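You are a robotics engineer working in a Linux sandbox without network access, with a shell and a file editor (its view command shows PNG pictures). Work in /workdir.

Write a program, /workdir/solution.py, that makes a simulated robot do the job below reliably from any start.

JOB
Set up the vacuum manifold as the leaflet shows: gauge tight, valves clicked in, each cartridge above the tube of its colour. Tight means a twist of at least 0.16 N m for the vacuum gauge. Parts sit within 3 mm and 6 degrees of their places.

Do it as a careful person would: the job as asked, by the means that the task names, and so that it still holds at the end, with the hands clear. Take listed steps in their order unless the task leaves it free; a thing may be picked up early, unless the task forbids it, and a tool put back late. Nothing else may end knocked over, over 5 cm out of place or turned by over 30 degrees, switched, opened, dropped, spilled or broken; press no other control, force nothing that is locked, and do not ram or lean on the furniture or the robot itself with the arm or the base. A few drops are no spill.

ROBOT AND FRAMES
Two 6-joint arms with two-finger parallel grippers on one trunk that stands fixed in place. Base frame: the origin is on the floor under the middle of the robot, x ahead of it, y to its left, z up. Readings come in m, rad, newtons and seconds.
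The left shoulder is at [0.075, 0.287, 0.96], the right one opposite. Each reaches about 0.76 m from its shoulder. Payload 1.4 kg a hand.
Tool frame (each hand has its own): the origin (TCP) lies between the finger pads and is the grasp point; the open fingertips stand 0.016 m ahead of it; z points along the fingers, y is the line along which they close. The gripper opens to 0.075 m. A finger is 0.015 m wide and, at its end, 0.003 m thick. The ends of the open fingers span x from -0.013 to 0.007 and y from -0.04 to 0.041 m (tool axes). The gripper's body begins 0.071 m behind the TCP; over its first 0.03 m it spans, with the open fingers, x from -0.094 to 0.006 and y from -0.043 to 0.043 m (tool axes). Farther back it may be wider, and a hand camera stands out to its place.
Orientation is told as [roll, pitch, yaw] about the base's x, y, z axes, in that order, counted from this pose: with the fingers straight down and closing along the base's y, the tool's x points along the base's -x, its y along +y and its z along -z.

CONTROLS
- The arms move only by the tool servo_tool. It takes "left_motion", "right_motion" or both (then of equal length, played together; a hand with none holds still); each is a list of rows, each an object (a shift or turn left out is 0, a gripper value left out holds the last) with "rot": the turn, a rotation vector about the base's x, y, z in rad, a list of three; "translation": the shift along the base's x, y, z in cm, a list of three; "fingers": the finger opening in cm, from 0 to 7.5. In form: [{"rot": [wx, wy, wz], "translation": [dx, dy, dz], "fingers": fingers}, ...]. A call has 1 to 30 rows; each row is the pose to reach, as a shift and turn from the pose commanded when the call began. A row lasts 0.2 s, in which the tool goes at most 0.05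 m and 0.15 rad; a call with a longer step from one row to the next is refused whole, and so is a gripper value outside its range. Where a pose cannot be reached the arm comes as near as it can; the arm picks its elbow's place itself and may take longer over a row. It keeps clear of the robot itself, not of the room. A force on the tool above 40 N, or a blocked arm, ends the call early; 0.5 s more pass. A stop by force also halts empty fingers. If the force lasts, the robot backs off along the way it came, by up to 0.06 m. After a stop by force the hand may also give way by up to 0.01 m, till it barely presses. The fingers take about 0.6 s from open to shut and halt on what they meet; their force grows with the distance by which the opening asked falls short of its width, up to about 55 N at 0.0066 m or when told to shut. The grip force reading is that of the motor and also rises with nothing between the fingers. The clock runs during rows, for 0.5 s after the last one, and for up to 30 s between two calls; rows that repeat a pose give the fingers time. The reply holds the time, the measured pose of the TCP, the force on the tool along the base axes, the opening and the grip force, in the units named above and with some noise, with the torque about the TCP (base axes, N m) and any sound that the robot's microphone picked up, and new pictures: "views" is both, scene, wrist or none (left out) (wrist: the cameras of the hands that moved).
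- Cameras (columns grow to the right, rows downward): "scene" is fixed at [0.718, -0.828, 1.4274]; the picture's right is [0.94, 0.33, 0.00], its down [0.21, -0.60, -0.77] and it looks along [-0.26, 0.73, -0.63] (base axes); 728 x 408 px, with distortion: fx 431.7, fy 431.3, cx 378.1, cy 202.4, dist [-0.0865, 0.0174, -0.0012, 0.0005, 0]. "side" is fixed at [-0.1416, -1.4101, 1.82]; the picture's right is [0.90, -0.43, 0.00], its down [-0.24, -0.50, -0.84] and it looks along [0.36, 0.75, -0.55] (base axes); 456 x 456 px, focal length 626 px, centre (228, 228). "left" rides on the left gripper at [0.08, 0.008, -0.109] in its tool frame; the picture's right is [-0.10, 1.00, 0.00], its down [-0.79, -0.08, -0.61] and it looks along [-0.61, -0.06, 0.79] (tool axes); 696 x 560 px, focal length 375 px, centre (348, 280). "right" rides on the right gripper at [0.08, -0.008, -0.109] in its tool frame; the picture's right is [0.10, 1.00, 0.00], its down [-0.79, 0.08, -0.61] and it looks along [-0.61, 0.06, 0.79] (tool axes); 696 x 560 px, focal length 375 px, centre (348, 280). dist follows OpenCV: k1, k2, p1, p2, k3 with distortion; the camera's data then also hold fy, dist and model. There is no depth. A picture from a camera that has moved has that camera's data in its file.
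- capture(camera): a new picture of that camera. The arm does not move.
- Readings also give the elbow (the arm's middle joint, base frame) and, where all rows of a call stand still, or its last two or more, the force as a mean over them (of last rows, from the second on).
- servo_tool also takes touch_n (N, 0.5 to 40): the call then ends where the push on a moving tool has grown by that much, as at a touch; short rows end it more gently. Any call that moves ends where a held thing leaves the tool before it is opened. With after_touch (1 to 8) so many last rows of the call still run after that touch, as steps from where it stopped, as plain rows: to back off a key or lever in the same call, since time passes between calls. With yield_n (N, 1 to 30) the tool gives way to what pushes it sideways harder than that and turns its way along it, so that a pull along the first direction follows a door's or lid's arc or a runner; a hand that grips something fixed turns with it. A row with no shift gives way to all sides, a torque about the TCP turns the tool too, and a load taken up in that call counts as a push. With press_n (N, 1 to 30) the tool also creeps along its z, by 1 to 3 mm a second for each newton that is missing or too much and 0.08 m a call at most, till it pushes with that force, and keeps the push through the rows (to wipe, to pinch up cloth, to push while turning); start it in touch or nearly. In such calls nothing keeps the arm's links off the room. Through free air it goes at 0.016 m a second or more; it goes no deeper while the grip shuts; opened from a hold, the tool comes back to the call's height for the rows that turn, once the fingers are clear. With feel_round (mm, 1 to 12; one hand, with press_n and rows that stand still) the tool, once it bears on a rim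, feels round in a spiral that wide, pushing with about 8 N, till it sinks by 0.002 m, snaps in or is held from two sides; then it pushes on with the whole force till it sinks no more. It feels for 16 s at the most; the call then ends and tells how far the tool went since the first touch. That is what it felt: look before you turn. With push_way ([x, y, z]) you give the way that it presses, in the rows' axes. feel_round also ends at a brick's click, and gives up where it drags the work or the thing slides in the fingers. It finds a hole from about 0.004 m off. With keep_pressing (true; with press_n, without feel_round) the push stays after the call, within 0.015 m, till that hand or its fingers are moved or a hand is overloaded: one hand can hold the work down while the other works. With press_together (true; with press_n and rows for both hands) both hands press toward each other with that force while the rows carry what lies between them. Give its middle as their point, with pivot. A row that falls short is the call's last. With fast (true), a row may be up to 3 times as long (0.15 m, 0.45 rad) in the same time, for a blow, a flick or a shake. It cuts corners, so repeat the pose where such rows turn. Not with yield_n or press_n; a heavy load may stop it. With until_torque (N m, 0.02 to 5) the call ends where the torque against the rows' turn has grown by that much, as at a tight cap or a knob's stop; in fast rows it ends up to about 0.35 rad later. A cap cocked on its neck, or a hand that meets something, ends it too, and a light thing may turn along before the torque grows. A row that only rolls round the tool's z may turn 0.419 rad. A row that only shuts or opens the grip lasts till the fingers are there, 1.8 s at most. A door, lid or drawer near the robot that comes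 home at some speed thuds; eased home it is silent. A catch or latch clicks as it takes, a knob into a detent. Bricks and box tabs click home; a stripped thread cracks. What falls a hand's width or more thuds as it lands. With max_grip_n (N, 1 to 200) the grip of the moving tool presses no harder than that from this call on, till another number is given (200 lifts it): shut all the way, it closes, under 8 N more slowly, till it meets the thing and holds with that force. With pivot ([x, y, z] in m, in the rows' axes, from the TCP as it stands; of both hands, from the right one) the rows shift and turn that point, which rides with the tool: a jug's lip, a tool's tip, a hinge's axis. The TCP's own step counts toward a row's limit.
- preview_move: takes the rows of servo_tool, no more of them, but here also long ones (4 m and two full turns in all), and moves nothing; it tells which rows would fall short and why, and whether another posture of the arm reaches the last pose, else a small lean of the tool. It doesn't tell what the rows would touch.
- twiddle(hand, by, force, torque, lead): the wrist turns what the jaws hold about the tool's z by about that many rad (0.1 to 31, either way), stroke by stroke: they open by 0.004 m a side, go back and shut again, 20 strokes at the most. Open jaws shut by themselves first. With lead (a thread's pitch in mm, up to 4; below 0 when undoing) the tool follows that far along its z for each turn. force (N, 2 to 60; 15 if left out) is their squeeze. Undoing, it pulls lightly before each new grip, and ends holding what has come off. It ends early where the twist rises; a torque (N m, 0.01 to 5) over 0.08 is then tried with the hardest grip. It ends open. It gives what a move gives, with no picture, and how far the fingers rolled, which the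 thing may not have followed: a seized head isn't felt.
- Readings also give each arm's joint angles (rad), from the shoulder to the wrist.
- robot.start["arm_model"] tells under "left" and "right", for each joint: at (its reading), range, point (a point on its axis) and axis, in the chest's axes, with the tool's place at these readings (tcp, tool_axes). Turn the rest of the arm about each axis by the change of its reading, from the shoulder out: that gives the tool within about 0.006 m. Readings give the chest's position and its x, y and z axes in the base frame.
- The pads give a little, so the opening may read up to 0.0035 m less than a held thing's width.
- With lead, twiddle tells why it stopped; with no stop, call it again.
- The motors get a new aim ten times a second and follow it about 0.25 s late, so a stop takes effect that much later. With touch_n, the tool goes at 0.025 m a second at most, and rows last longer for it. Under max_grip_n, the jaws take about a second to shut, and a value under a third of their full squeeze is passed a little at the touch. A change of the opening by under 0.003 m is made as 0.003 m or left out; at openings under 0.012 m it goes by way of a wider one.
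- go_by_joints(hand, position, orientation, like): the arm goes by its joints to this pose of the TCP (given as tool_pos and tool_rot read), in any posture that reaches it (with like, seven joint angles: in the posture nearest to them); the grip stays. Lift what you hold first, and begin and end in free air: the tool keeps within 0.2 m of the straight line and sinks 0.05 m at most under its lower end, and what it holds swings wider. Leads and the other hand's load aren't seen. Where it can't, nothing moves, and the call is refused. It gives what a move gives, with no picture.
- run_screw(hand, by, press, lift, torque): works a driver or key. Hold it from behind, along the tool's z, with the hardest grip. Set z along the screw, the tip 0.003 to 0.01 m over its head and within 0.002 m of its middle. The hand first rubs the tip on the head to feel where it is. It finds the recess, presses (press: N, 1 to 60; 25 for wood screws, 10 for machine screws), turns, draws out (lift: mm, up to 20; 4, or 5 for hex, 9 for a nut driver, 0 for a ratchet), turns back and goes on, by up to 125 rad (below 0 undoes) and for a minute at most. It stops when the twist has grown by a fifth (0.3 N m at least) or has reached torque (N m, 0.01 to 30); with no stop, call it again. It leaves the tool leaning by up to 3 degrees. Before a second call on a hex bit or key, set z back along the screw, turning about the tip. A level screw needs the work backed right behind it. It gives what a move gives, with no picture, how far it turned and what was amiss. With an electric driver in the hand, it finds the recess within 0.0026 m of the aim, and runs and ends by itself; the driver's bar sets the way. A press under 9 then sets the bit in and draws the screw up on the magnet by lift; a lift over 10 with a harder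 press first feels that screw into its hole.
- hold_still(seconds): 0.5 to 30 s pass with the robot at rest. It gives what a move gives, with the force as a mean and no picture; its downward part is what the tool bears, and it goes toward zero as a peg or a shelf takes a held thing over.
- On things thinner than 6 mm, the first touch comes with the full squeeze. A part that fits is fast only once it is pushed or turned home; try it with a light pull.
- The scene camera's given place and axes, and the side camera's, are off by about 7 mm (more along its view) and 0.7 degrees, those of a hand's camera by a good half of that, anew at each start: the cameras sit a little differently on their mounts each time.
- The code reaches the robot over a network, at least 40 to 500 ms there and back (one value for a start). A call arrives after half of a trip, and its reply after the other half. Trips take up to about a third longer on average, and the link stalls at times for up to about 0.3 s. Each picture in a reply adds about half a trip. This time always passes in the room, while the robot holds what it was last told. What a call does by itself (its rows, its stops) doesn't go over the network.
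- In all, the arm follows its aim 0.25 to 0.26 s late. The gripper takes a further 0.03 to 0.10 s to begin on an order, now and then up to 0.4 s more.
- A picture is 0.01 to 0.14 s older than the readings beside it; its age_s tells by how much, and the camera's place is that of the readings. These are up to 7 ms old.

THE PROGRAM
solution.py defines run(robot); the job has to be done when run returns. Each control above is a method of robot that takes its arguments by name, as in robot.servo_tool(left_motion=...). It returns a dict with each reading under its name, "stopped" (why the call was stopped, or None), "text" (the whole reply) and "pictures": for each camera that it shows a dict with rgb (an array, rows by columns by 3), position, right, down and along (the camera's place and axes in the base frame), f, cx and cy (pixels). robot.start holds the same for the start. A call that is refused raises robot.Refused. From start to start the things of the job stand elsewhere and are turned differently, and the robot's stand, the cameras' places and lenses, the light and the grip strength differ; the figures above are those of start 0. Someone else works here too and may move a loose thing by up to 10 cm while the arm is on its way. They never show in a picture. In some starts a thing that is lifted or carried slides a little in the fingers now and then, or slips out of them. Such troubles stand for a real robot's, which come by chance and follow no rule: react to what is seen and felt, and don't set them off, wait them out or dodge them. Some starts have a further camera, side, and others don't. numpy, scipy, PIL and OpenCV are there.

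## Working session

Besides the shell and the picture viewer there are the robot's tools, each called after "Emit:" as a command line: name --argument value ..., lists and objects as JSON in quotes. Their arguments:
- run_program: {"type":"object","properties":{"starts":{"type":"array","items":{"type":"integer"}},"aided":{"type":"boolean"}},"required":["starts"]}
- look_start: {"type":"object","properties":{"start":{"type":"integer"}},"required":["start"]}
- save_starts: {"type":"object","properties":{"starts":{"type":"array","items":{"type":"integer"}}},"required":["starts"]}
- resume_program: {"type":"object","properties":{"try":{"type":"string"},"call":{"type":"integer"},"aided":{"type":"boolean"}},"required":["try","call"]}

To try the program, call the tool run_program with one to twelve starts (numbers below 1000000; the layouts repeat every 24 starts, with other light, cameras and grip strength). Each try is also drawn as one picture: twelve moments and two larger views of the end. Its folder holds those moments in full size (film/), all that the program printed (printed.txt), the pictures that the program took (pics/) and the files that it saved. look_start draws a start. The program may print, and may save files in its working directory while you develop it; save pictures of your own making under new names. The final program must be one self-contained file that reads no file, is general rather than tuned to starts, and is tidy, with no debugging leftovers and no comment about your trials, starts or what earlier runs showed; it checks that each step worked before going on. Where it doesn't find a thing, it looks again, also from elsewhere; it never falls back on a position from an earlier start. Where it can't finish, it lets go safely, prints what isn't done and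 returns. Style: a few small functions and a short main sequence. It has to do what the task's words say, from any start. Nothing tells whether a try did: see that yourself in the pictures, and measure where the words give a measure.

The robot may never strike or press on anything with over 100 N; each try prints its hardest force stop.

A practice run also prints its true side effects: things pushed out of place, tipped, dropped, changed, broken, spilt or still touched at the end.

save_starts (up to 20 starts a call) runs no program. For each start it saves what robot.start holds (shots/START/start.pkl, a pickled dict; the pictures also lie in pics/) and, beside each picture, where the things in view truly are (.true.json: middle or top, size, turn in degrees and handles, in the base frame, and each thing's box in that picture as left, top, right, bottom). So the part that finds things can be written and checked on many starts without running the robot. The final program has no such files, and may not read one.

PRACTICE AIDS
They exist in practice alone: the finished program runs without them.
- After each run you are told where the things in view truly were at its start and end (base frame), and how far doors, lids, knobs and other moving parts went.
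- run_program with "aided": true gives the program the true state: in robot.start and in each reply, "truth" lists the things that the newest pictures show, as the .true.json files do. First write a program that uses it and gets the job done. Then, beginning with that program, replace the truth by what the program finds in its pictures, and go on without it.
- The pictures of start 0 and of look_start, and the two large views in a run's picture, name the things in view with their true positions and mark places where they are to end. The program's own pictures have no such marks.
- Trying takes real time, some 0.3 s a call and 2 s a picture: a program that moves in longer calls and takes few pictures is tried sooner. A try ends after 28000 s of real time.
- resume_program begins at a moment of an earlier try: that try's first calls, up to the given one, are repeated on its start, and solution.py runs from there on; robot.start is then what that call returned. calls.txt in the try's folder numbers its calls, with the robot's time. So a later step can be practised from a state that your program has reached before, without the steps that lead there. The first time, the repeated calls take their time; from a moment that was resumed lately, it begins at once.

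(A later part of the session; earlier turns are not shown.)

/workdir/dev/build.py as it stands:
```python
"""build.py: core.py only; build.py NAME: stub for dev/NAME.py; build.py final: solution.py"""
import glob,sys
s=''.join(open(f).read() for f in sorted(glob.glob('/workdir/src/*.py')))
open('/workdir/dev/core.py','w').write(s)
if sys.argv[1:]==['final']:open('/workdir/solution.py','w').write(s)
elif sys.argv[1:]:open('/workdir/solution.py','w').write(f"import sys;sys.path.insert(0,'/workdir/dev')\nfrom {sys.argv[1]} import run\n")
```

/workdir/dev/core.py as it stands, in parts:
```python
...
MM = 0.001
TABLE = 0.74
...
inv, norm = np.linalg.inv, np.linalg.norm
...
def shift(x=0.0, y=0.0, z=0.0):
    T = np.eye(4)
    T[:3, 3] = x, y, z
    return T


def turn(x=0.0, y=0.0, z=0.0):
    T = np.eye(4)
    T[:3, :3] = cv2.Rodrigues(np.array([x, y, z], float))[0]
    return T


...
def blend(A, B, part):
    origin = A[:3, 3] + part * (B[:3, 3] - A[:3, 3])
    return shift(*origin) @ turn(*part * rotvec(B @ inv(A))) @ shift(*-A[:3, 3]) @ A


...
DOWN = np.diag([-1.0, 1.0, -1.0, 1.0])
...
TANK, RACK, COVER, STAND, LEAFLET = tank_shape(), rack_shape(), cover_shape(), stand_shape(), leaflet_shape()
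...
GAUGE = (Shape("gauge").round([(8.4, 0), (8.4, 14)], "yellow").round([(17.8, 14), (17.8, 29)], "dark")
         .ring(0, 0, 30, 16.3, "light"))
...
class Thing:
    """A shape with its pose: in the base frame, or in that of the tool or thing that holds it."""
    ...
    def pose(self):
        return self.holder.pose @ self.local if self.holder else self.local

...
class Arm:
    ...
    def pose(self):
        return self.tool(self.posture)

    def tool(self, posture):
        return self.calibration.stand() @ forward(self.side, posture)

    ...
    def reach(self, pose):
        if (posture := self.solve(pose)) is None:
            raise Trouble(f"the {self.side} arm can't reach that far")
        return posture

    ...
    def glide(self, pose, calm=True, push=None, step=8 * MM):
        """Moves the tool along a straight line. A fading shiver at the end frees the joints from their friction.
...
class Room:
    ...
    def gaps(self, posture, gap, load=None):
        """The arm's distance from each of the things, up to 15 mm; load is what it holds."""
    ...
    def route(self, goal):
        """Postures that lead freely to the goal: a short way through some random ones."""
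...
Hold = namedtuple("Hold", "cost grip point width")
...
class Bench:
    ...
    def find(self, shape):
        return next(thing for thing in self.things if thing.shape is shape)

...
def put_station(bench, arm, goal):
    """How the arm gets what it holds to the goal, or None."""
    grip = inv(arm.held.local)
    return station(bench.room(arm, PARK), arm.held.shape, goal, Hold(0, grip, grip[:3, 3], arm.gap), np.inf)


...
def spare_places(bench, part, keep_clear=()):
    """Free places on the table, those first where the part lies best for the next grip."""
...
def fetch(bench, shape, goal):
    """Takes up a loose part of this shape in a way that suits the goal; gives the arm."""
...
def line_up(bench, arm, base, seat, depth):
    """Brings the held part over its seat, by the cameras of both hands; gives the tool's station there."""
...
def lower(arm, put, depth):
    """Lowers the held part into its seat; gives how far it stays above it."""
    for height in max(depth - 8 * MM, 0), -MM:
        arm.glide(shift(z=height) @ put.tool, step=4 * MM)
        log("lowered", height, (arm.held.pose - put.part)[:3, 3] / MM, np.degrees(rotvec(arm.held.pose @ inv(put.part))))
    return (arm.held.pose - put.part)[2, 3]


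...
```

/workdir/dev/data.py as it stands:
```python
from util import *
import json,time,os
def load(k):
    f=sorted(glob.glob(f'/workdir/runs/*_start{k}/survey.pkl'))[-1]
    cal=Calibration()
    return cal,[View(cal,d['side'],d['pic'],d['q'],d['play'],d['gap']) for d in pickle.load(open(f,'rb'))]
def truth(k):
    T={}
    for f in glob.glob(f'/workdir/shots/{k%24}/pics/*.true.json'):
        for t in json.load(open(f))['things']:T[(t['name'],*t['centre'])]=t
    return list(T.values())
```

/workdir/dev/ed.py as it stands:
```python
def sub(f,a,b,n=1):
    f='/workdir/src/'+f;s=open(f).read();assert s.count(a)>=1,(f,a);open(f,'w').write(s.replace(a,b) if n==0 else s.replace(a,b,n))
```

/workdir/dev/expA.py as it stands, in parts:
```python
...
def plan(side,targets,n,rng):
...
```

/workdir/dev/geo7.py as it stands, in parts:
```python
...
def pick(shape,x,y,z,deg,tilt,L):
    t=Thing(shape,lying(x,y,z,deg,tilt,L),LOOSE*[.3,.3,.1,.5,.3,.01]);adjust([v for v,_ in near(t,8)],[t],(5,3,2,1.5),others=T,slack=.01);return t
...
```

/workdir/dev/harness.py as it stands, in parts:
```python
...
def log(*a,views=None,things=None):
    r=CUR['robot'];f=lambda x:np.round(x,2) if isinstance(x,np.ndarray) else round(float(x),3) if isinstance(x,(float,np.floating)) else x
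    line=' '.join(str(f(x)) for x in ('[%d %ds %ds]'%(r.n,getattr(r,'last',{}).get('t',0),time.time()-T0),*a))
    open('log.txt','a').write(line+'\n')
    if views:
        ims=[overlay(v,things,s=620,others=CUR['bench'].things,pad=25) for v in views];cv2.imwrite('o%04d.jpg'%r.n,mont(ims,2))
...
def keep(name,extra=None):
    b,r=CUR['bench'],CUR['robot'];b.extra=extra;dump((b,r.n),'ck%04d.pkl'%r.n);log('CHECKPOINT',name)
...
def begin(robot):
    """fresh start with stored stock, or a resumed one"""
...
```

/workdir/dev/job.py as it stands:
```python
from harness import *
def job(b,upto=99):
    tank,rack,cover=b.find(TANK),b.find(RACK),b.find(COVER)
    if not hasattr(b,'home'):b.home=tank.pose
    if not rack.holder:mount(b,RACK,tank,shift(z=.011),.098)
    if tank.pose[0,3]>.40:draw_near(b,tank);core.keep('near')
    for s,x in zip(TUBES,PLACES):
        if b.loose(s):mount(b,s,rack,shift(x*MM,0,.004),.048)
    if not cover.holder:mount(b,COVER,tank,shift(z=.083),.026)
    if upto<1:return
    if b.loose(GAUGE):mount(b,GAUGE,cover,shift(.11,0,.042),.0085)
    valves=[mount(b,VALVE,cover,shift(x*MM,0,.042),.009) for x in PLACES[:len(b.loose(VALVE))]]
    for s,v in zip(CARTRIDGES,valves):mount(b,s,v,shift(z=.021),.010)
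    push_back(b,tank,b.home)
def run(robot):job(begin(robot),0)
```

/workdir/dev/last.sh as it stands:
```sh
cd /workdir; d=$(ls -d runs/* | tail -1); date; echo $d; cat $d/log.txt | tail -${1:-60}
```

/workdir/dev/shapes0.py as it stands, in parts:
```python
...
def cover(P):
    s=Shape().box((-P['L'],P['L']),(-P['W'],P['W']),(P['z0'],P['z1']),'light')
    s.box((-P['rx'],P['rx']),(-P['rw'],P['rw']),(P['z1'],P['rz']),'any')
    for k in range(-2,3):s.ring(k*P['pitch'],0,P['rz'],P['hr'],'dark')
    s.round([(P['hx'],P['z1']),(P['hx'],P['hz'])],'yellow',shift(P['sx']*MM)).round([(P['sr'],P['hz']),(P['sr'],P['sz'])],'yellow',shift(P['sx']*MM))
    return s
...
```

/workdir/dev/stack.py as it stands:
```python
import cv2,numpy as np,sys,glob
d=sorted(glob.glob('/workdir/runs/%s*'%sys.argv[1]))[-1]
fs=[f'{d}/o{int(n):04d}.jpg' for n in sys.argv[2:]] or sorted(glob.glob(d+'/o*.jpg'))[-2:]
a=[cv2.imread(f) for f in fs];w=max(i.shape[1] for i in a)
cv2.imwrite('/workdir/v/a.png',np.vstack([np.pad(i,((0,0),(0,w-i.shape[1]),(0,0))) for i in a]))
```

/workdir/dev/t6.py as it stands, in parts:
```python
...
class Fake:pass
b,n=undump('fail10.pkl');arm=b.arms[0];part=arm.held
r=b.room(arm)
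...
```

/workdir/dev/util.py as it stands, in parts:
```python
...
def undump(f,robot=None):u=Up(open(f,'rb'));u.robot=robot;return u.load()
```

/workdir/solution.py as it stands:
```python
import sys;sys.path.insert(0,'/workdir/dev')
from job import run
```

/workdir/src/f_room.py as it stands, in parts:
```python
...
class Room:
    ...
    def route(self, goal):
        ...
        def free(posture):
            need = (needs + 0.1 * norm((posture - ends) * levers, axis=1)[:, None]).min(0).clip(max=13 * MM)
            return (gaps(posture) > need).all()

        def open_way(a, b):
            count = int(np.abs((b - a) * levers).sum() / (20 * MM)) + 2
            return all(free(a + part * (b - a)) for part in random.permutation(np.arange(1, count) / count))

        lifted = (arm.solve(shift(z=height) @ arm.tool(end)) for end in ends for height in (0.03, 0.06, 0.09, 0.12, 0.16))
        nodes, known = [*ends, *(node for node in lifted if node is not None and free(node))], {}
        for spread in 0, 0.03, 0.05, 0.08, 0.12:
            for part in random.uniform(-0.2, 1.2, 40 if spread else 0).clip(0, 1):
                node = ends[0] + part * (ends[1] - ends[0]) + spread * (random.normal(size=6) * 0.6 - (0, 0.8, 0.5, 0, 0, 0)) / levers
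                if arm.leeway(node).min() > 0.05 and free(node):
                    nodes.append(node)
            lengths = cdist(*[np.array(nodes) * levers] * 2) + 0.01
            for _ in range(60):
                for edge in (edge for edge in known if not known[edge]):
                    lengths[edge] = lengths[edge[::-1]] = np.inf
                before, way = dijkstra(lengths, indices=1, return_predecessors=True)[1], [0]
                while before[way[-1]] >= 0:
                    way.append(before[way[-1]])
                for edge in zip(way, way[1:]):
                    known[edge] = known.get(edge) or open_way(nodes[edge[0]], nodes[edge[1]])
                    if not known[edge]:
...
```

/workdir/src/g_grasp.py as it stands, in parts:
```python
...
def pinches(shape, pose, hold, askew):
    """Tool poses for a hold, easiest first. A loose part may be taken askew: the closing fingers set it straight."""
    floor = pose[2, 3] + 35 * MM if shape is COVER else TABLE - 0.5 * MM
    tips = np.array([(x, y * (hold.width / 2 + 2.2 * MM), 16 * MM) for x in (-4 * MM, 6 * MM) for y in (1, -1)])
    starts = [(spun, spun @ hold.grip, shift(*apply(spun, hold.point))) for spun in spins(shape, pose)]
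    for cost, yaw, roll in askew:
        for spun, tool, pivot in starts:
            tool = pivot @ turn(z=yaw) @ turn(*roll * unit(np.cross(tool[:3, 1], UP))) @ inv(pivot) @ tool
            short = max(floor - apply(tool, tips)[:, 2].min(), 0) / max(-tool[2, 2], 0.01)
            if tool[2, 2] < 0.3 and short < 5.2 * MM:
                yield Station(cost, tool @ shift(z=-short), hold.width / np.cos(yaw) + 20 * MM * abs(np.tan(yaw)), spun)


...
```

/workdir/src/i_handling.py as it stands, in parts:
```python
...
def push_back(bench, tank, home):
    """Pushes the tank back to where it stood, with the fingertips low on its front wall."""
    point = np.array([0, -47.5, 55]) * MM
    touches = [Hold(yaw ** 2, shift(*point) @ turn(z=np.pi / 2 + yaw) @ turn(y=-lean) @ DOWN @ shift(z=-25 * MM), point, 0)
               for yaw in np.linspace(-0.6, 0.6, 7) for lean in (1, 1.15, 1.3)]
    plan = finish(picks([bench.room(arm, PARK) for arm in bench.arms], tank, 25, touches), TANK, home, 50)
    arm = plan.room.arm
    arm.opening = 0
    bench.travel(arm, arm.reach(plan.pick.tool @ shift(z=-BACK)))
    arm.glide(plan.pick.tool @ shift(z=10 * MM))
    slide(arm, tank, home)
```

View /workdir/start0/pics/000_scene.png

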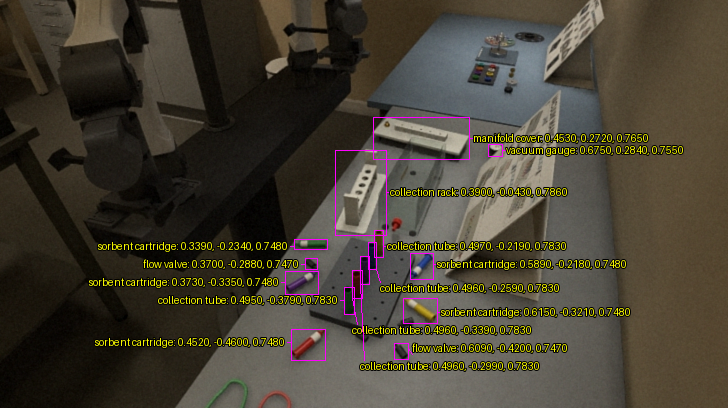

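```bash
cd /workdir; cat runs/021_start10/log.txt; ls runs/021_start10 | head -50; ls v | head -30; cat dev/stock.py dev/stock2.py; python3 -c "
import json,glob
for f in sorted(glob.glob('shots/10/pics/*scene.true.json')):
    d=json.load(open(f))
    for t in d['things']: print(t)
" | cut -c1-400
```

```text
[11 25s 19s]   settle [-4.68  5.69 -7.68]
[12 28s 23s]   settle [-0.43  0.03 -0.73]
[13 31s 27s]   settle [-0.64 -1.1  -0.11]
[14 34s 30s]   settle [-0.09  0.6   0.37]
[16 36s 35s] line up 0.11 0.63 0.648 [ 2.7  -3.46 -1.48] [-1.52 -0.58  0.43] [-0.67 -0.47  0.64  0.95  1.37 -2.46]
[17 39s 41s]   settle [ 1.16  0.11 -0.19]
[18 42s 46s]   settle [-0.6   2.68  0.18]
[19 44s 50s]   settle [-0.08 -1.9  -0.31]
[20 47s 53s]   settle [-0.34 -0.59 -0.39]
[22 49s 58s] line up 0.101 0.656 0.268 [ 0.25  1.56 -3.14] [ 0.42 -0.27  0.19] [-1.17  2.31  2.91  1.85  1.18 -0.39]
[22 49s 58s] CHECKPOINT lined
[24 58s 75s] lowered [  9.35 -14.73  40.66]
[27 63s 83s] CHECKPOINT done
calls.txt
ck0022.pkl
ck0027.pkl
film
film.png
fit0016.pkl
fit0022.pkl
log.txt
o0016.jpg
o0022.jpg
pics
printed.txt
solution.py
a.png
a0.png
a7.png
b.png
o0.png
o1.png
o10.png
o11.png
o12.png
o13.png
o14.png
o15.png
o16.png
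o17.png
o18.png
o19.png
o2.png
o20.png
o21.png
o22.png
o23.png
o3.png
o4.png
o5.png
o6.png
o7.png
o8.png
o9.png
from data import *
cv2.setNumThreads(1)
for k in map(int,sys.argv[1:]):
    t0=time.time();cal,V=load(k);B,L=calibrate(V);t1=time.time()
    for shape in dict.fromkeys(KIT):
        n=KIT.count(shape)-sum(t.shape is shape for t in B)
        if n:B+=search(V,shape,B,n)
    dump((cal,B,L),f'/workdir/dev/w{k}.pkl')
    # compare with truth through a planar rigid fit
    T=[t for t in truth(k)];key={'collection rack':'rack','manifold cover':'cover','collection tube':'tube','sorbent cartridge':'cartridge','vacuum gauge':'gauge','flow valve':'valve'}
    P=np.array([(t['centre'],min((b.centre for b in B if key[t['name']] in b.shape.name),key=lambda c:norm(c-t['centre']))) for t in T if t['name'] in key])
    a,b=P[:,0]-P[:,0].mean(0),P[:,1]-P[:,1].mean(0);R=Rotation.align_vectors(a*[1,1,0],b*[1,1,0])[0];e=(R.apply(b)-a)[:,:2]
    print(k,len(B),' '.join('%d'%(100*t.match) for t in B),'maxerr %.1f dz %.1f'%(norm(e,axis=1).max()*1000,np.median((P[:,1]-P[:,0])[:,2])*1000),'leaf',L.pose[:2,3].round(2),L.shape.bounds[:,1].round(2),'%d+%d s'%(t1-t0,time.time()-t1),flush=True)
    cv2.imwrite(f'/workdir/v/o{k}.png',ortho(V,B+[L],box=(.78,.2,.58,-.6),g=.0018))
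from data import *
cv2.setNumThreads(1)
for k in map(int,sys.argv[1:]):
    cal,B,L=undump(f'w{k}.pkl');_,V=load(k)
    for v in V:v.calibration=cal;v.update()
    B=B[:15];t0=time.time()
    c=lying(V,LEAFLET,B[:4],BACKDROP,TABLE,UPRIGHT,3);l=max(c,key=lambda t:t.match);B.insert(4,l)
    f=search(V,VALVE,B,5);B+=f
    print(k,' '.join('%d'%(100*a.match) for a in c),l.pose[:2,3].round(2),'%d'%np.degrees(heading(l.pose[:3,0])),'|',' '.join('%d'%(100*a.match) for a in f),'%d s'%(time.time()-t0),flush=True)
    dump((cal,B),f'x{k}.pkl')
{'name': 'collection rack', 'centre': [0.381, 0.114, 0.786], 'size': [0.241, 0.076, 0.092], 'yaw': -96.0, 'tilt': 0, 'foot_top_z': [0.74, 0.832], 'box': [328, 129, 398, 203]}
{'name': 'manifold cover', 'centre': [0.537, 0.405, 0.765], 'size': [0.27, 0.105, 0.051], 'yaw': -93.0, 'tilt': 0, 'foot_top_z': [0.74, 0.791], 'box': [421, 97, 496, 163]}
{'name': 'collection tube', 'centre': [0.495, -0.24, 0.783], 'size': [0.016, 0.016, 0.078], 'yaw': -90.0, 'tilt': 0, 'foot_top_z': [0.744, 0.822], 'box': [309, 270, 320, 286]}
{'name': 'sorbent cartridge', 'centre': [0.61, -0.104, 0.748], 'size': [0.02, 0.02, 0.073], 'yaw': -25.0, 'tilt': 88, 'foot_top_z': [0.734, 0.762], 'box': [372, 261, 399, 278]}
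{'name': 'collection tube', 'centre': [0.495, -0.12, 0.783], 'size': [0.016, 0.016, 0.078], 'yaw': -90.0, 'tilt': 0, 'foot_top_z': [0.744, 0.822], 'box': [340, 233, 349, 250]}
{'name': 'sorbent cartridge', 'centre': [0.366, -0.142, 0.748], 'size': [0.02, 0.02, 0.073], 'yaw': -41.0, 'tilt': 88, 'foot_top_z': [0.734, 0.762], 'box': [289, 222, 317, 235]}
{'name': 'collection tube', 'centre': [0.495, -0.28, 0.783], 'size': [0.016, 0.016, 0.078], 'yaw': -90.0, 'tilt': 0, 'foot_top_z': [0.744, 0.822], 'box': [297, 283, 309, 300]}
{'name': 'sorbent cartridge', 'centre': [0.632, -0.178, 0.748], 'size': [0.02, 0.02, 0.073], 'yaw': 13.0, 'tilt': 88, 'foot_top_z': [0.735, 0.762], 'box': [367, 283, 383, 312]}
{'name': 'collection tube', 'centre': [0.495, -0.16, 0.783], 'size': [0.016, 0.016, 0.078], 'yaw': -90.0, 'tilt': 0, 'foot_top_z': [0.744, 0.822], 'box': [330, 245, 340, 262]}
{'name': 'sorbent cartridge', 'centre': [0.404, -0.049, 0.748], 'size': [0.02, 0.02, 0.073], 'yaw': -45.0, 'tilt': 87, 'foot_top_z': [0.737, 0.76], 'box': [322, 209, 349, 217]}
{'name': 'collection tube', 'centre': [0.495, -0.2, 0.783], 'size': [0.016, 0.016, 0.078], 'yaw': -90.0, 'tilt': 0, 'foot_top_z': [0.744, 0.822], 'box': [320, 257, 330, 275]}
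{'name': 'sorbent cartridge', 'centre': [0.404, -0.356, 0.748], 'size': [0.02, 0.02, 0.073], 'yaw': 0.0, 'tilt': 87, 'foot_top_z': [0.737, 0.76], 'box': [243, 289, 269, 315]}
{'name': 'vacuum gauge', 'centre': [0.397, 0.381, 0.755], 'size': [0.036, 0.036, 0.03], 'yaw': -71.0, 'tilt': 0, 'foot_top_z': [0.74, 0.77], 'box': [412, 109, 423, 122]}
{'name': 'flow valve', 'centre': [0.496, -0.331, 0.747], 'size': [0.014, 0.014, 0.031], 'yaw': 158.0, 'tilt': 90, 'foot_top_z': [0.74, 0.754], 'box': [288, 309, 298, 322]}
{'name': 'flow valve', 'centre': [0.637, 0.086, 0.747], 'size': [0.014, 0.014, 0.031], 'yaw': -24.0, 'tilt': 90, 'foot_top_z': [0.74, 0.754], 'box': [429, 214, 439, 225]}
{'name': 'flow valve', 'centre': [0.593, -0.364, 0.747], 'size': [0.014, 0.014, 0.031], 'yaw': 9.0, 'tilt': 90, 'foot_top_z': [0.74, 0.754], 'box': [308, 345, 321, 355]}
```

```bash
cd /workdir/dev; export OMP_NUM_THREADS=1; cat > t7.py <<'E'
from harness import *
core.log=lambda *a,**k:0
class Fake: pass
b,_=undump('fail10.pkl')
arm=[a for a in b.arms if a.held][0];part=arm.held;print(part.shape.name,arm.side,arm.pose[:3,3],arm.posture)
tank=b.find(TANK);goal = shift(x=min(WORK_DISTANCE - tank.pose[0, 3], 0)) @ tank.pose
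lane = [Thing(TANK, blend(tank.pose, goal, p)) for p in (0.33, 0.67, 1)]
room=b.room(arm)
n=0
for place in spare_places(b,part,lane):
    put=put_station(b,arm,place)
    print(place[:3,3],put and put.cost)
    if put and put.cost<12:
        g=arm.reach(shift(z=25 * MM) @ put.tool);print(g,room.gaps(g,arm.gap,arm.held).min(),room.gaps(arm.posture,arm.gap,arm.held).min())
        t0=time.time()
        try:print(len(room.route(g)))
        except Trouble as e:print(e)
        print(time.time()-t0)
        n+=1
        if n>3:break
E
python3 t7.py
```

```text
blue cartridge left [ 0.4039 -0.0541  0.7831] [ 0.9439  1.1541  0.9038  1.1174  1.7778 -1.4367]
[0.3418 0.4289 0.7468] 0.254240004946489
[-0.3691  0.8836  1.4595  1.0347  1.6071 -0.1432] 0.015 0.015
the left arm finds no free way
0.9448111057281494
[ 0.3617 -0.4463  0.7468] None
[ 0.431  -0.3807  0.7468] None
[ 0.3355 -0.4484  0.7468] None
[0.3232 0.3991 0.7468] 0.1758277096568289
[-0.4031  0.7897  1.6391  0.9492  1.5421  0.1372] 0.015 0.015
the left arm finds no free way
0.9356637001037598
[ 0.4516 -0.4194  0.7468] None
[ 0.457  -0.3987  0.7468] None
[ 0.4511 -0.4084  0.7468] None
[0.3014 0.4191 0.7468] 0.15595677755767018
[-0.4327  0.7562  1.7024  0.9213  1.582  -0.0327] 0.015 0.015
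3
0.15716910362243652
[ 0.3007 -0.4477  0.7468] None
[ 0.4602 -0.4137  0.7468] None
[ 0.4571 -0.39    0.7468] None
[ 0.437  -0.3684  0.7468] None
[0.2979 0.3949 0.7468] 0.1445506695169709
[-0.4702  0.7021  1.8031  0.8677  1.5181  0.2445] 0.015 0.015
3
0.1447465419769287
```

```bash
cd /workdir/dev; export OMP_NUM_THREADS=1; python3 - <<'E'
from ed import sub
sub('f_room.py','''        nodes, known = [*ends, *(node for node in lifted if node is not None and free(node))], {}
''','''        raised = (np.r_[end[0], q, end[4:]] for end in ends for q in ((0.1, 1.8, 1.4), (0.3, 1.5, 1.3), (0.2, 1.5, 0.8)))
        nodes, known = [*ends, *(node for node in (*lifted, *raised) if node is not None and free(node))], {}
''')
sub('f_room.py','for _ in range(60):','for _ in range(150):')
E
python3 build.py job; python3 t7.py | head -12
```

```text
blue cartridge left [ 0.4039 -0.0541  0.7831] [ 0.9439  1.1541  0.9038  1.1174  1.7778 -1.4367]
[0.3418 0.4289 0.7468] 0.254240004946489
[-0.3691  0.8836  1.4595  1.0347  1.6071 -0.1432] 0.015 0.015
2
0.2082076072692871
[ 0.3617 -0.4463  0.7468] None
[ 0.431  -0.3807  0.7468] None
[ 0.3355 -0.4484  0.7468] None
[0.3232 0.3991 0.7468] 0.1758277096568289
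[-0.4031  0.7897  1.6391  0.9492  1.5421  0.1372] 0.015 0.015
3
0.15173935890197754
```

```bash
cd /workdir/dev; export OMP_NUM_THREADS=1; python3 - <<'E'
from ed import sub
sub('i_handling.py','''    touches = [Hold(yaw ** 2, shift(*point) @ turn(z=np.pi / 2 + yaw) @ turn(y=-lean) @ DOWN @ shift(z=-25 * MM), point, 0)
               for yaw in np.linspace(-0.6, 0.6, 7) for lean in (1, 1.15, 1.3)]
''','''    touches = [Hold(4 * yaw ** 2 + (lean - 1.2) ** 2, shift(*point - (0, 10 * MM, 0)) @ turn(z=np.pi / 2 + yaw) @ turn(y=-lean)
                    @ DOWN @ turn(z=spin) @ shift(z=-16 * MM), point, 0)
               for yaw in (0, -0.4, 0.4) for lean in (0.5, 0.7, 0.9, 1.1) for spin in (0, -0.8, 0.8, -1.57, 1.57)]
''')
sub('i_handling.py','arm.glide(plan.pick.tool @ shift(z=10 * MM))','arm.glide(shift(*10 * MM * tank.pose[:3, 1]) @ plan.pick.tool)')
E
python3 build.py job; (nice python3 fake.py 10 17 0 1 2 3 4 5 6 7 > fake.log 2>&1 &) ; sleep 1
```

```text
(no output)
```

Emit:
run_program --starts '[10]' --aided true

```text
start 10: the program ran to its end; ended at 551 s after 202 calls; force stops 0; side effects: none; picture: runs/022_start10/film.png
truly, at the start (base frame, m): collection rack middle [0.381, 0.114, 0.786], turned -96.0 degrees; manifold cover middle [0.537, 0.405, 0.765], turned -93.0 degrees; collection tube middle [0.495, -0.24, 0.783], turned -90.0 degrees; sorbent cartridge middle [0.61, -0.104, 0.748], turned -25.0 degrees; collection tube middle [0.495, -0.12, 0.783], turned -90.0 degrees; sorbent cartridge middle [0.366, -0.142, 0.748], turned -41.0 degrees; collection tube middle [0.495, -0.28, 0.783], turned -90.0 degrees; sorbent cartridge middle [0.632, -0.178, 0.748], turned 13.0 degrees; collection tube middle [0.495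, -0.16, 0.783], turned -90.0 degrees; sorbent cartridge middle [0.404, -0.049, 0.748], turned -45.0 degrees; collection tube middle [0.495, -0.2, 0.783], turned -90.0 degrees; sorbent cartridge middle [0.404, -0.356, 0.748], turned 0.0 degrees; vacuum gauge middle [0.397, 0.381, 0.755], turned -71.0 degrees; flow valve middle [0.496, -0.331, 0.747], turned 158.0 degrees; flow valve middle [0.637, 0.086, 0.747], turned -24.0 degrees; flow valve middle [0.593, -0.364, 0.747], turned 9.0 degrees
truly, at the end (base frame, m): collection rack middle [0.396, 0.1, 0.797], turned -91.0 degrees; manifold cover middle [0.396, 0.098, 0.848], turned -90.0 degrees; collection tube middle [0.397, 0.16, 0.794], turned -28.0 degrees; sorbent cartridge middle [0.61, -0.104, 0.748], turned -25.0 degrees; collection tube middle [0.397, 0.131, 0.794], turned -60.0 degrees; sorbent cartridge middle [0.366, -0.142, 0.748], turned -41.0 degrees; collection tube middle [0.396, 0.101, 0.794], turned -29.0 degrees; sorbent cartridge middle [0.632, -0.178, 0.748], turned 13.0 degrees; collection tube middle [0.395, 0.07, 0.794], turned -60.0 degrees; sorbent cartridge middle [0.372, 0.445, 0.748], turned 105.0 degrees; collection tube middle [0.395, 0.04, 0.794], turned -62.0 degrees; sorbent cartridge middle [0.404, -0.356, 0.748], turned 0.0 degrees; vacuum gauge middle [0.397, 0.381, 0.755], turned -71.0 degrees; flow valve middle [0.496, -0.331, 0.747], turned 158.0 degrees; flow valve middle [0.637, 0.086, 0.747], turned -24.0 degrees; flow valve middle [0.593, -0.364, 0.747], turned 9.0 degrees
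```

```bash
cd /workdir; bash dev/last.sh 250 | cut -c1-170; cat dev/fake.log
```

```text
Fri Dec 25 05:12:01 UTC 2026
runs/022_start10
[0 0s 0s] plan rack left 0.376 [-95.   0.  80.] 0.184 0.092
[2 5s 6s]   settle [-0.73  0.13 -0.49]
[3 6s 10s] spot 0.823 840 [ 0.89  0.75 -0.02] [-0.   -0.01 -0.02]
[5 11s 15s]   settle [ 0.16 -0.7   0.23]
[6 13s 19s] grip 9.6 [ 0.02 -0.9   0.23]
[8 16s 24s] in hand 9.6 0.781 819 [ 0.05  0.05 -0.32] [ 0.05 -0.74  0.07]
[8 16s 24s] CHECKPOINT held
[10 22s 36s]   settle [-4.03  6.3  -8.  ]
[13 29s 53s] line up 0.822 0.591 [-6.21 -6.59 -9.96] [-1.55  1.37 -0.01] [ 0.73 -0.3  -0.35  0.05  0.49 -0.84]
[14 33s 59s]   settle [-1.41 -2.88 -0.7 ]
[15 36s 65s]   settle [0.12 1.19 1.01]
[16 39s 70s]   settle [-0.49 -0.52 -0.1 ]
[18 41s 77s] line up 0.783 0.645 [-1.37  0.37 -0.08] [-0.05  0.24 -0.08] [-1.36 -0.61 -1.18  0.16  2.23 -2.02]
[19 45s 83s]   settle [ 0.85  2.   -0.15]
[20 48s 89s]   settle [-0.91 -3.01 -0.16]
[21 51s 94s]   settle [-0.03 -0.98 -0.25]
[21 51s 94s] CHECKPOINT lined
[22 55s 102s] lowered 0.09 [ 0.74  0.82 90.17] [-0.07 -0.13 -0.12]
[24 63s 118s] lowered -0.001 [3.32 0.46 3.28] [-0.05 -0.55 -0.01]
[24 63s 118s] CHECKPOINT lowered
[27 68s 125s] CHECKPOINT mounted
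[27 68s 131s] plan blue cartridge left 2.087 [ 0.  0. 26.] 1.148 0.684
[30 87s 153s]   settle [ 4.04 -6.    4.34]
[31 88s 156s] spot 0.87 166 [-0.84 -0.23 -0.01] [ 0.   -0.   -0.07]
[33 93s 163s]   settle [0.28 0.33 2.01]
[34 96s 166s]   settle [1.15 0.19 0.41]
[35 98s 170s] grip 13.9 [-0.06 -0.01  0.09]
[37 100s 176s] in hand 13.9 0.691 222 [ 1.77  0.14 -4.08] [-0.06  2.42  0.22]
[39 110s 199s]   settle [ 0.94 -2.18 -0.88]
[43 118s 215s] set down blue cartridge [0.38 0.44 0.75]
[43 118s 215s] plan tank left 0.636 [  0.  -43.5  88. ] 0.082 0.337
[45 126s 226s]   settle [0.09 1.15 0.  ]
[46 127s 229s] spot 0.513 420 [ 1.01 -2.85 -0.01] [-0.01  0.01 -0.23]
[48 132s 235s]   settle [0.6  0.95 0.25]
[49 134s 240s] grip 7.9 [0.5  1.29 0.23]
[50 140s 256s] slid [ 4.74  1.15 -0.13] [ 0.2  -0.55 -0.91]
[55 155s 280s] tank 0.592 [ 7.12  2.32 -0.  ] [-0.    0.01 -0.39]
[55 155s 280s] CHECKPOINT near
[55 155s 281s] plan red tube right 0.609 [ 0.  0. 68.] 0.184 0.089
[57 164s 292s]   settle [ 0.25 -0.22  0.55]
[58 165s 296s] spot 1.0 70 [ 2.51 -0.9  -0.01] [-0.    0.    0.85]
[60 171s 302s]   settle [-0.67  2.49 -0.77]
[61 174s 306s]   settle [ 0.22 -2.24 -0.9 ]
[62 177s 311s]   settle [-0.41  0.07 -0.54]
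[63 179s 315s] grip 14.4 [-0.38 -0.22 -0.39]
[65 181s 322s] in hand 14.4 0.99 87 [2.71 0.4  3.13] [-0.34  0.67  0.27]
[65 181s 322s] CHECKPOINT held
[68 195s 351s]   settle [-0.51  0.55 -0.12]
[71 202s 371s] line up 0.805 0.749 [0.94 0.03 0.34] [-0.03 -1.19  0.18] [ 1.35 -0.87  0.24  1.35 -0.79 -1.83]
[72 206s 378s]   settle [ 1.71 -1.48  1.11]
[73 209s 384s]   settle [-1.06  0.96 -0.76]
[74 212s 392s]   settle [ 0.07 -0.06 -0.33]
[74 212s 392s] CHECKPOINT lined
[75 216s 404s] lowered 0.04 [-1.73  2.32 41.87] [ 0.29 -0.12  0.21]
[76 221s 419s] lowered -0.001 [0.5  1.17 1.78] [ 0.27 -0.23  0.09]
[76 221s 419s] CHECKPOINT lowered
[79 226s 428s] CHECKPOINT mounted
[79 226s 429s] plan yellow tube right 0.478 [ 0.  0. 68.] 0.184 0.132
[81 233s 440s]   settle [-1.63  0.3  -1.01]
[82 234s 442s] spot 1.0 70 [ 1.08  0.09 -0.02] [ 0.   -0.   -0.97]
[84 239s 450s]   settle [ 0.5  -0.22  0.97]
[85 240s 456s] grip 14.4 [ 0.47 -0.01  0.97]
[87 243s 464s] in hand 14.4 0.963 86 [ 3.21 -0.02 -0.23] [-0.02  3.32  0.05]
[87 243s 464s] CHECKPOINT held
[89 251s 489s]   settle [ 1.79 -0.74 -0.84]
[91 254s 504s] line up 0.949 0.776 [ 1.94 -0.27 -1.32] [-0.14 -2.7   0.26] [ 2.51  1.21 -0.34 -0.67 -0.29 -1.94]
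[92 258s 515s]   settle [-0.95  1.47  2.68]
[93 261s 524s]   settle [ 0.11 -2.64 -3.38]
[94 264s 533s]   settle [ 2.42 -0.76  0.53]
[94 264s 533s] CHECKPOINT lined
[95 268s 543s] lowered 0.04 [-0.16  1.04 41.86] [ 0.08 -0.21  0.08]
[96 273s 559s] lowered -0.001 [0.22 0.93 0.27] [-0.01 -0.33 -0.03]
[96 273s 559s] CHECKPOINT lowered
[99 278s 567s] CHECKPOINT mounted
[99 278s 568s] plan green tube right 0.593 [ 0.  0. 68.] 0.184 0.176
[101 285s 578s]   settle [-0.15  1.96 -0.88]
[102 286s 582s] spot 0.672 70 [-0.94  0.72 -0.  ] [ 0.   -0.   -1.26]
[104 291s 589s]   settle [-0.73 -0.2   0.22]
[105 293s 593s] grip 14.6 [-0.59  0.46  0.21]
[107 296s 599s] in hand 14.6 0.54 86 [1.71 0.28 0.42] [-0.18  1.03  0.1 ]
[107 296s 599s] CHECKPOINT held
[109 304s 618s]   settle [ 2.95 -1.25  1.57]
[112 311s 640s] line up 0.657 0.675 [ 3.67 -0.55 -0.54] [ 0.04 -1.06  0.18] [ 1.8   0.43  0.36  0.7  -1.28 -0.82]
[113 315s 648s]   settle [-1.85 -0.48 -3.05]
[114 318s 655s]   settle [0.06 2.07 1.56]
[115 321s 662s]   settle [-0.96  0.55  0.91]
[117 323s 670s] line up 0.667 0.749 [-0.12 -0.52  1.13] [-0.06  0.16  0.13] [ 1.42  0.27  0.54  1.11 -1.15 -1.5 ]
[118 327s 677s]   settle [0.83 0.27 0.97]
[119 330s 683s]   settle [ 0.36 -0.45  0.89]
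[120 333s 689s]   settle [ 0.1  -0.4   0.39]
[120 333s 689s] CHECKPOINT lined
[121 337s 697s] lowered 0.04 [ 0.36 -0.08 39.33] [-0.07 -0.06 -0.05]
[122 343s 710s] lowered -0.001 [0.84 0.21 0.18] [ 0.05 -0.19  0.06]
[122 343s 710s] CHECKPOINT lowered
[125 347s 722s] CHECKPOINT mounted
[125 347s 723s] plan blue tube right 0.553 [ 0.  0. 68.] 0.184 0.179
[127 354s 731s]   settle [-0.58  1.   -1.  ]
[128 355s 734s] spot 0.524 70 [ 3.9  -0.6  -0.02] [-0.    0.    0.48]
[130 360s 743s]   settle [ 0.4  -0.33  1.19]
[131 362s 747s] grip 14.9 [ 0.76 -1.27  1.13]
[133 364s 758s] in hand 14.9 0.721 88 [ 3.81 -0.24  0.59] [ 0.15  2.13 -0.08]
[133 364s 758s] CHECKPOINT held
[135 372s 778s]   settle [ 0.73 -1.51 -0.92]
[138 378s 795s] line up 0.445 0.663 [ 0.97 -2.43 -1.92] [-0.52 -0.   -0.32] [ 1.41  0.62  0.66  0.38 -1.3   0.6 ]
[139 382s 802s]   settle [ 0.32  0.37 -0.03]
[141 384s 810s] line up 0.456 0.635 [-0.84  0.81 -0.42] [-0.03  0.13  0.07] [ 1.69  0.08  0.46  0.74 -1.02 -0.48]
[142 388s 818s]   settle [-0.24  0.02  0.99]
[143 391s 826s]   settle [ 0.53  0.12 -0.07]
[143 391s 826s] CHECKPOINT lined
[144 395s 838s] lowered 0.04 [ 1.55 -2.05 38.71] [-0.43 -0.19 -0.17]
[145 400s 854s] lowered -0.001 [ 2.88 -1.96  1.78] [-0.19 -0.27 -0.22]
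[145 400s 854s] CHECKPOINT lowered
[148 405s 864s] CHECKPOINT mounted
[148 405s 864s] plan purple tube right 0.444 [ 0.  0. 68.] 0.082 0.156
[150 412s 873s]   settle [-1.36  1.85 -1.42]
[151 413s 875s] spot 0.706 68 [ 0.75  1.15 -0.01] [-0.    0.    0.62]
[153 418s 883s]   settle [-0.56  0.75 -0.3 ]
[154 419s 887s] grip 14.9 [0.81 0.3  0.93]
[156 422s 894s] in hand 14.9 0.661 90 [ 1.26 -0.46  2.79] [0.2  0.98 0.01]
[156 422s 894s] CHECKPOINT held
[158 430s 917s]   settle [ 1.8  -1.58  1.91]
[161 435s 935s] line up 0.484 0.647 [3.42 0.28 2.9 ] [ 0.96 -1.14  0.09] [ 1.88 -1.38 -1.15 -0.09 -1.46 -1.43]
[162 439s 945s]   settle [ 0.89 -0.37 -2.1 ]
[163 442s 953s]   settle [0.32 0.09 1.07]
[164 445s 961s]   settle [-0.28  0.73  1.38]
[166 447s 970s] line up 0.478 0.68 [-1.23  0.92  1.53] [0.17 0.24 0.39] [ 2.65 -0.75 -0.84  0.09 -2.04 -1.47]
[167 451s 980s]   settle [ 0.47 -0.78 -1.01]
[168 454s 989s]   settle [-0.64  0.74  0.35]
[169 457s 997s]   settle [-1.31  0.28  0.14]
[169 457s 997s] CHECKPOINT lined
[170 461s 1009s] lowered 0.04 [ 0.3  -0.06 40.05] [ 0.08  0.17 -0.05]
[171 466s 1026s] lowered -0.001 [0.54 0.   0.66] [ 0.09 -0.02 -0.  ]
[171 466s 1026s] CHECKPOINT lowered
[174 471s 1036s] CHECKPOINT mounted
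[174 471s 1039s] plan cover left 2.439 [ 0.  0. 43.] 0.0 1.714
[176 482s 1056s]   settle [0.56 0.4  1.2 ]
[177 483s 1059s] spot 0.831 414 [0.02 1.04 0.01] [-0.02  0.    0.05]
[179 488s 1067s]   settle [-0.24 -2.54 -1.05]
[180 492s 1074s]   settle [-0.16  2.42 -0.06]
[181 495s 1080s]   settle [ 0.44  0.17 -0.58]
[182 496s 1085s] grip 25.9 [ 0.17  0.93 -0.48]
[184 499s 1093s] in hand 25.9 0.76 472 [-0.43  0.03 -0.43] [-0.17  0.09  0.01]
[184 499s 1093s] CHECKPOINT held
[187 511s 1130s]   settle [-2.5  -1.23 -9.43]
[190 519s 1158s] line up 0.742 0.677 [ 1.54 -4.62 -8.5 ] [-0.96  0.1  -0.23] [ 3.09 -1.98  0.58  1.18  0.98  1.02]
[191 523s 1168s]   settle [ 0.66  2.1  -0.07]
[192 526s 1177s]   settle [-0.67  0.03  0.42]
[194 528s 1183s] line up 0.735 0.706 [ 0.35 -1.03  0.23] [0.03 0.1  0.28] [ 4.63 -1.77  0.54  1.02  1.13  0.48]
[195 532s 1190s]   settle [-0.56 -1.46  0.39]
[196 535s 1198s]   settle [ 0.33  1.06 -0.6 ]
[197 538s 1207s]   settle [-0.19  0.67 -1.01]
[197 538s 1207s] CHECKPOINT lined
[198 542s 1215s] lowered 0.018 [-0.49 -1.23 19.55] [-0.15 -0.01 -0.01]
[199 546s 1224s] lowered -0.001 [-0.04 -0.55  1.58] [-0.06 -0.25 -0.04]
[199 546s 1224s] CHECKPOINT lowered
[202 550s 1230s] CHECKPOINT mounted
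10 raL0 caL2 v taL0 tuR0 tuR0 tuR0 tuR0 tuR0 coL2 gaL0 vaL1 vaR2 vaR5 vaR2 vaR5 caR2 caR2 caR3 caL2 caR1 sim 1065 cpu 66 AttributeError("'NoneType' object has no attribute 'room'") push_back
17 raR0 caR8 v vaL3 v taL0 tuR0 tuR0 tuR0 tuR0 tuR0 coL2 gaL0 vaR5 vaR2 vaL8 vaR3 v vaR3 vaR9 v vaR3 caR1 caR3 caL4 caR3 caR2 sim 1212 cpu 84 AttributeError("'NoneType' object has no attribute 'room'") push_back
0 raR0 taL0 tuR0 tuR0 tuR0 tuR0 tuR0 coL2 v coL2 gaL0 vaR4 sim 530 cpu 34 Trouble('the valve lies badly in the hand') line_up<mount
1 raL0 taL0 tuR0 tuR0 tuR0 tuR0 tuR0 coL2 gaR0 vaR6 sim 493 cpu 36 Trouble('the valve lies badly in the hand') line_up<mount
2 raL0 taR0 tuR0 tuR0 tuR0 tuR0 tuR0 coL2 v coL2 gaL0 vaL1 vaR1 vaR7 vaR8 sim 680 cpu 65 Trouble('the valve lies badly in the hand') line_up<mount
3 raL0 taL0 tuR0 tuR0 tuR0 tuR0 tuR0 coL1 v coL1 gaL0 vaR3 vaL8 vaR3 vaR4 vaR8 v vaR3 caR3 v caR1 caR3 caR7 caR5 caR1 sim 1212 cpu 151 AttributeError("'NoneType' object has no attribute 'room'") push_back
4 raL0 vaR3 v taL0 tuR0 tuR0 tuR0 tuR0 tuR0 coL3 gaL0 vaR11 vaR2 vaR4 vaL4 vaR3 v vaR4 caL3 caL1 sim 924 cpu 59 Trouble('the left arm finds no free way') route<travel<line_up<mount
5 raL0 caL2 v vaL2 v taR0 tuR0 tuR0 tuR0 tuR0 tuR0 coL2 gaL0 vaR2 vaR10 vaR3 vaL5 vaR3 v vaR4 caL1 caR3 caR3 v caR2 caL5 caR4 sim 1174 cpu 74 AttributeError("'NoneType' object has no attribute 'room'") push_back
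6 raL0 caL4 v taL0 tuR1 tuL0 tuR0 tuR0 tuR0 coL3 gaL0 vaR2 vaR12 vaL4 vaR3 sim 755 cpu 57 Trouble('the valve lies badly in the hand') line_up<mount
7 raL0 vaL2 v vaR1 v taL0 tuR0 tuR0 tuR0 tuR0 tuR0 coL1 gaL0 vaR3 vaL2 vaR2 vaR8 vaR3 caR1 caR4 caR3 caR1 sim 1004 cpu 68 Trouble('the right arm finds no free way') route<travel<grasp<g<take<fetch<mount
```

View /workdir/runs/022_start10/film.png

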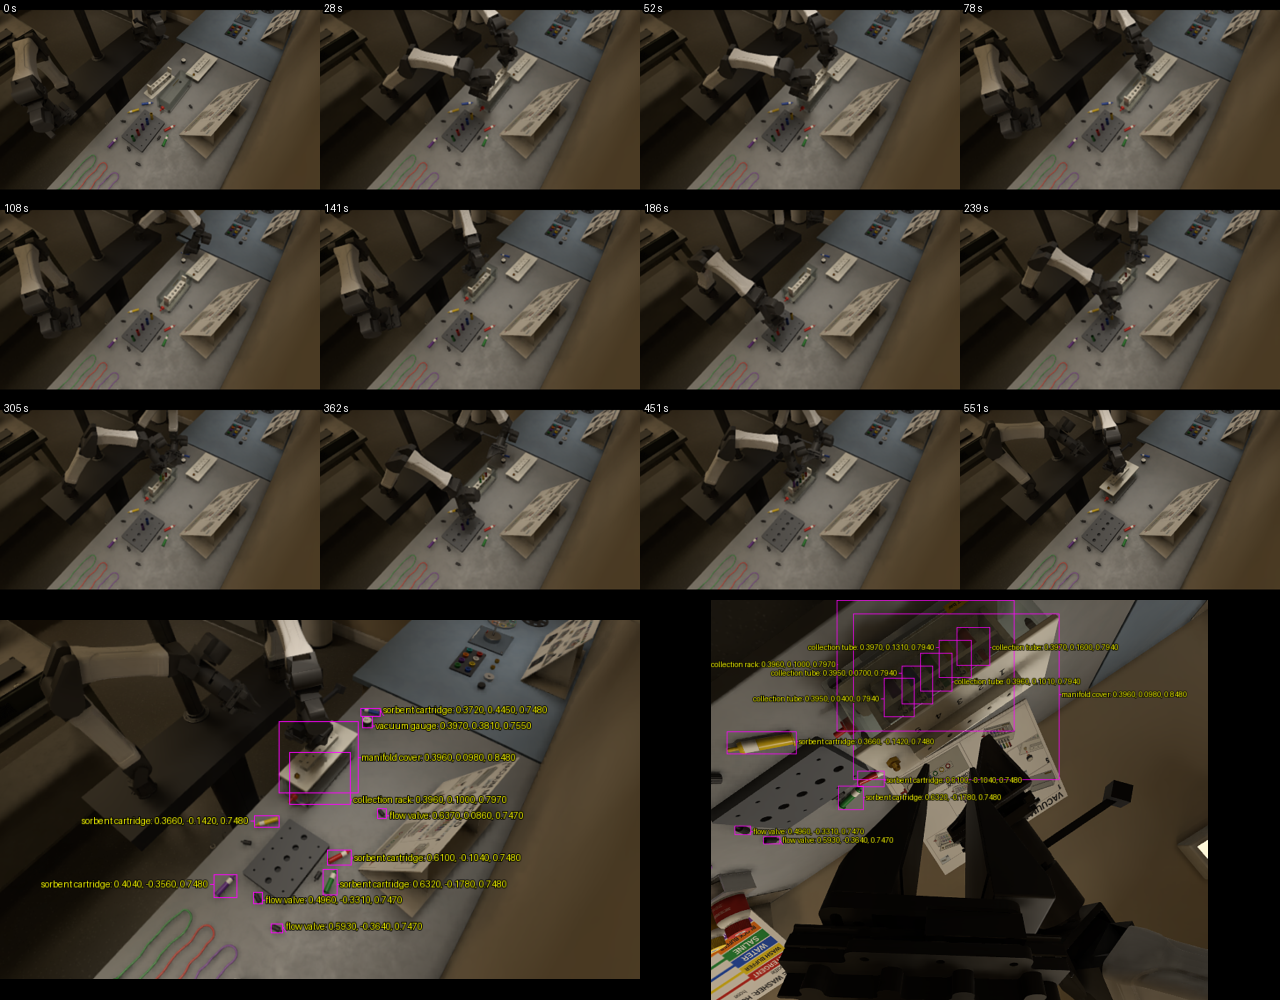

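```bash
cd /workdir; python3 dev/stack.py 022 166 194
```

```text
(no output)
```

View /workdir/v/a.png

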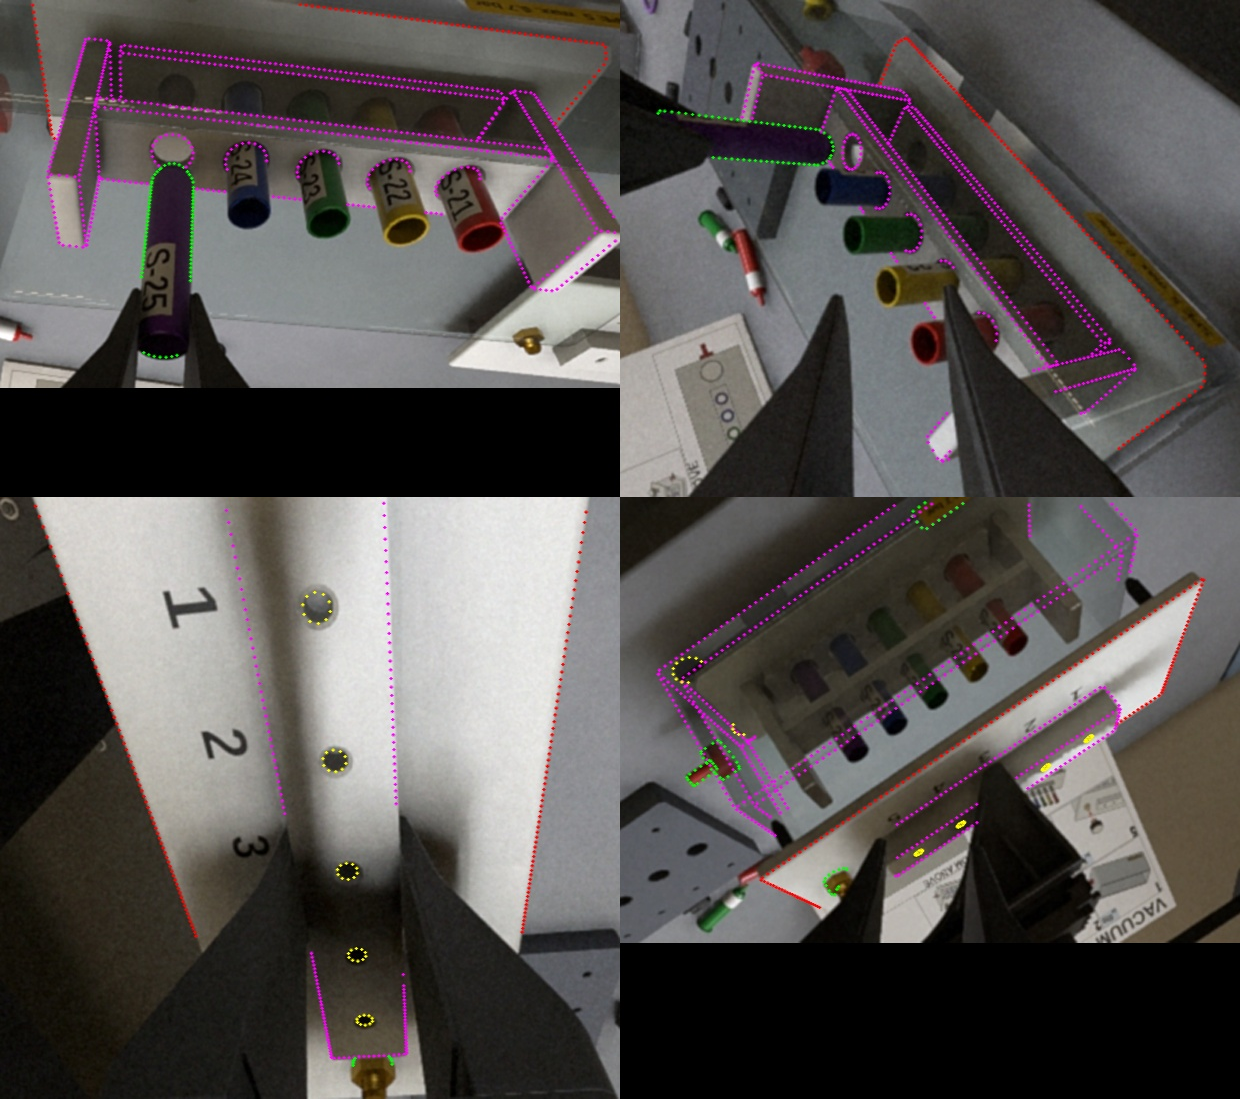

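```bash
cd /workdir/dev; export OMP_NUM_THREADS=1; python3 - <<'E'
from ed import sub
sub('g_grasp.py','''            if tool[2, 2] < 0.3 and short < 5.2 * MM:''','''            if tool[2, 2] < (-0.99 if screwing else 0.3) and short < 5.2 * MM:''')
sub('g_grasp.py','''    tips = np.array(''','''    screwing = shape is GAUGE and pose[2, 3] > TABLE + 120 * MM
    tips = np.array(''')
E
cat >> harness.py <<'E'
def tru(name,near=None,cam='scene'):
    r=CUR['robot'];T=[t for t in r.capture(camera=cam).get('truth',[]) if name in t['name']]
    if near is not None:T=sorted(T,key=lambda t:norm(t['centre']-near))[:1]
    return [(t['centre'],t['yaw'],t['tilt']) for t in T]
def brief(r):
    return ' | '.join(l for l in r['text'].split('\n') if not any(k in l for k in('joint angles','elbow','chest','tool_rot','tool_pos')))
E
cat > expF.py <<'E'
from harness import *
def run(robot):
    b=begin(robot);cover=b.find(COVER);seat=shift(.11,0,.042);r=CUR['robot']
    arm=fetch(b,GAUGE,cover.pose@seat);core.keep('held')
    put=line_up(b,arm,cover,seat,.0085);core.keep('lined',put)
    lower(arm,put,.0085);core.keep('lowered',put)
    log(tru('gauge'),tru('cover'),arm.posture)
    for k in range(4):
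        x=r.twiddle(hand=arm.side,by=4,force=10,lead=1.0)
        log(x['text'] if k==0 else brief(x));log(tru('gauge'),tru('cover'))
E
python3 build.py expF; cat fake.log | tail -3
```

```text
5 raL0 caL2 v vaL2 v taR0 tuR0 tuR0 tuR0 tuR0 tuR0 coL2 gaL0 vaR2 vaR10 vaR3 vaL5 vaR3 v vaR4 caL1 caR3 caR3 v caR2 caL5 caR4 sim 1174 cpu 74 AttributeError("'NoneType' object has no attribute 'room'") push_back
6 raL0 caL4 v taL0 tuR1 tuL0 tuR0 tuR0 tuR0 coL3 gaL0 vaR2 vaR12 vaL4 vaR3 sim 755 cpu 57 Trouble('the valve lies badly in the hand') line_up<mount
7 raL0 vaL2 v vaR1 v taL0 tuR0 tuR0 tuR0 tuR0 tuR0 coL1 gaL0 vaR3 vaL2 vaR2 vaR8 vaR3 caR1 caR4 caR3 caR1 sim 1004 cpu 68 Trouble('the right arm finds no free way') route<travel<grasp<g<take<fetch<mount
```

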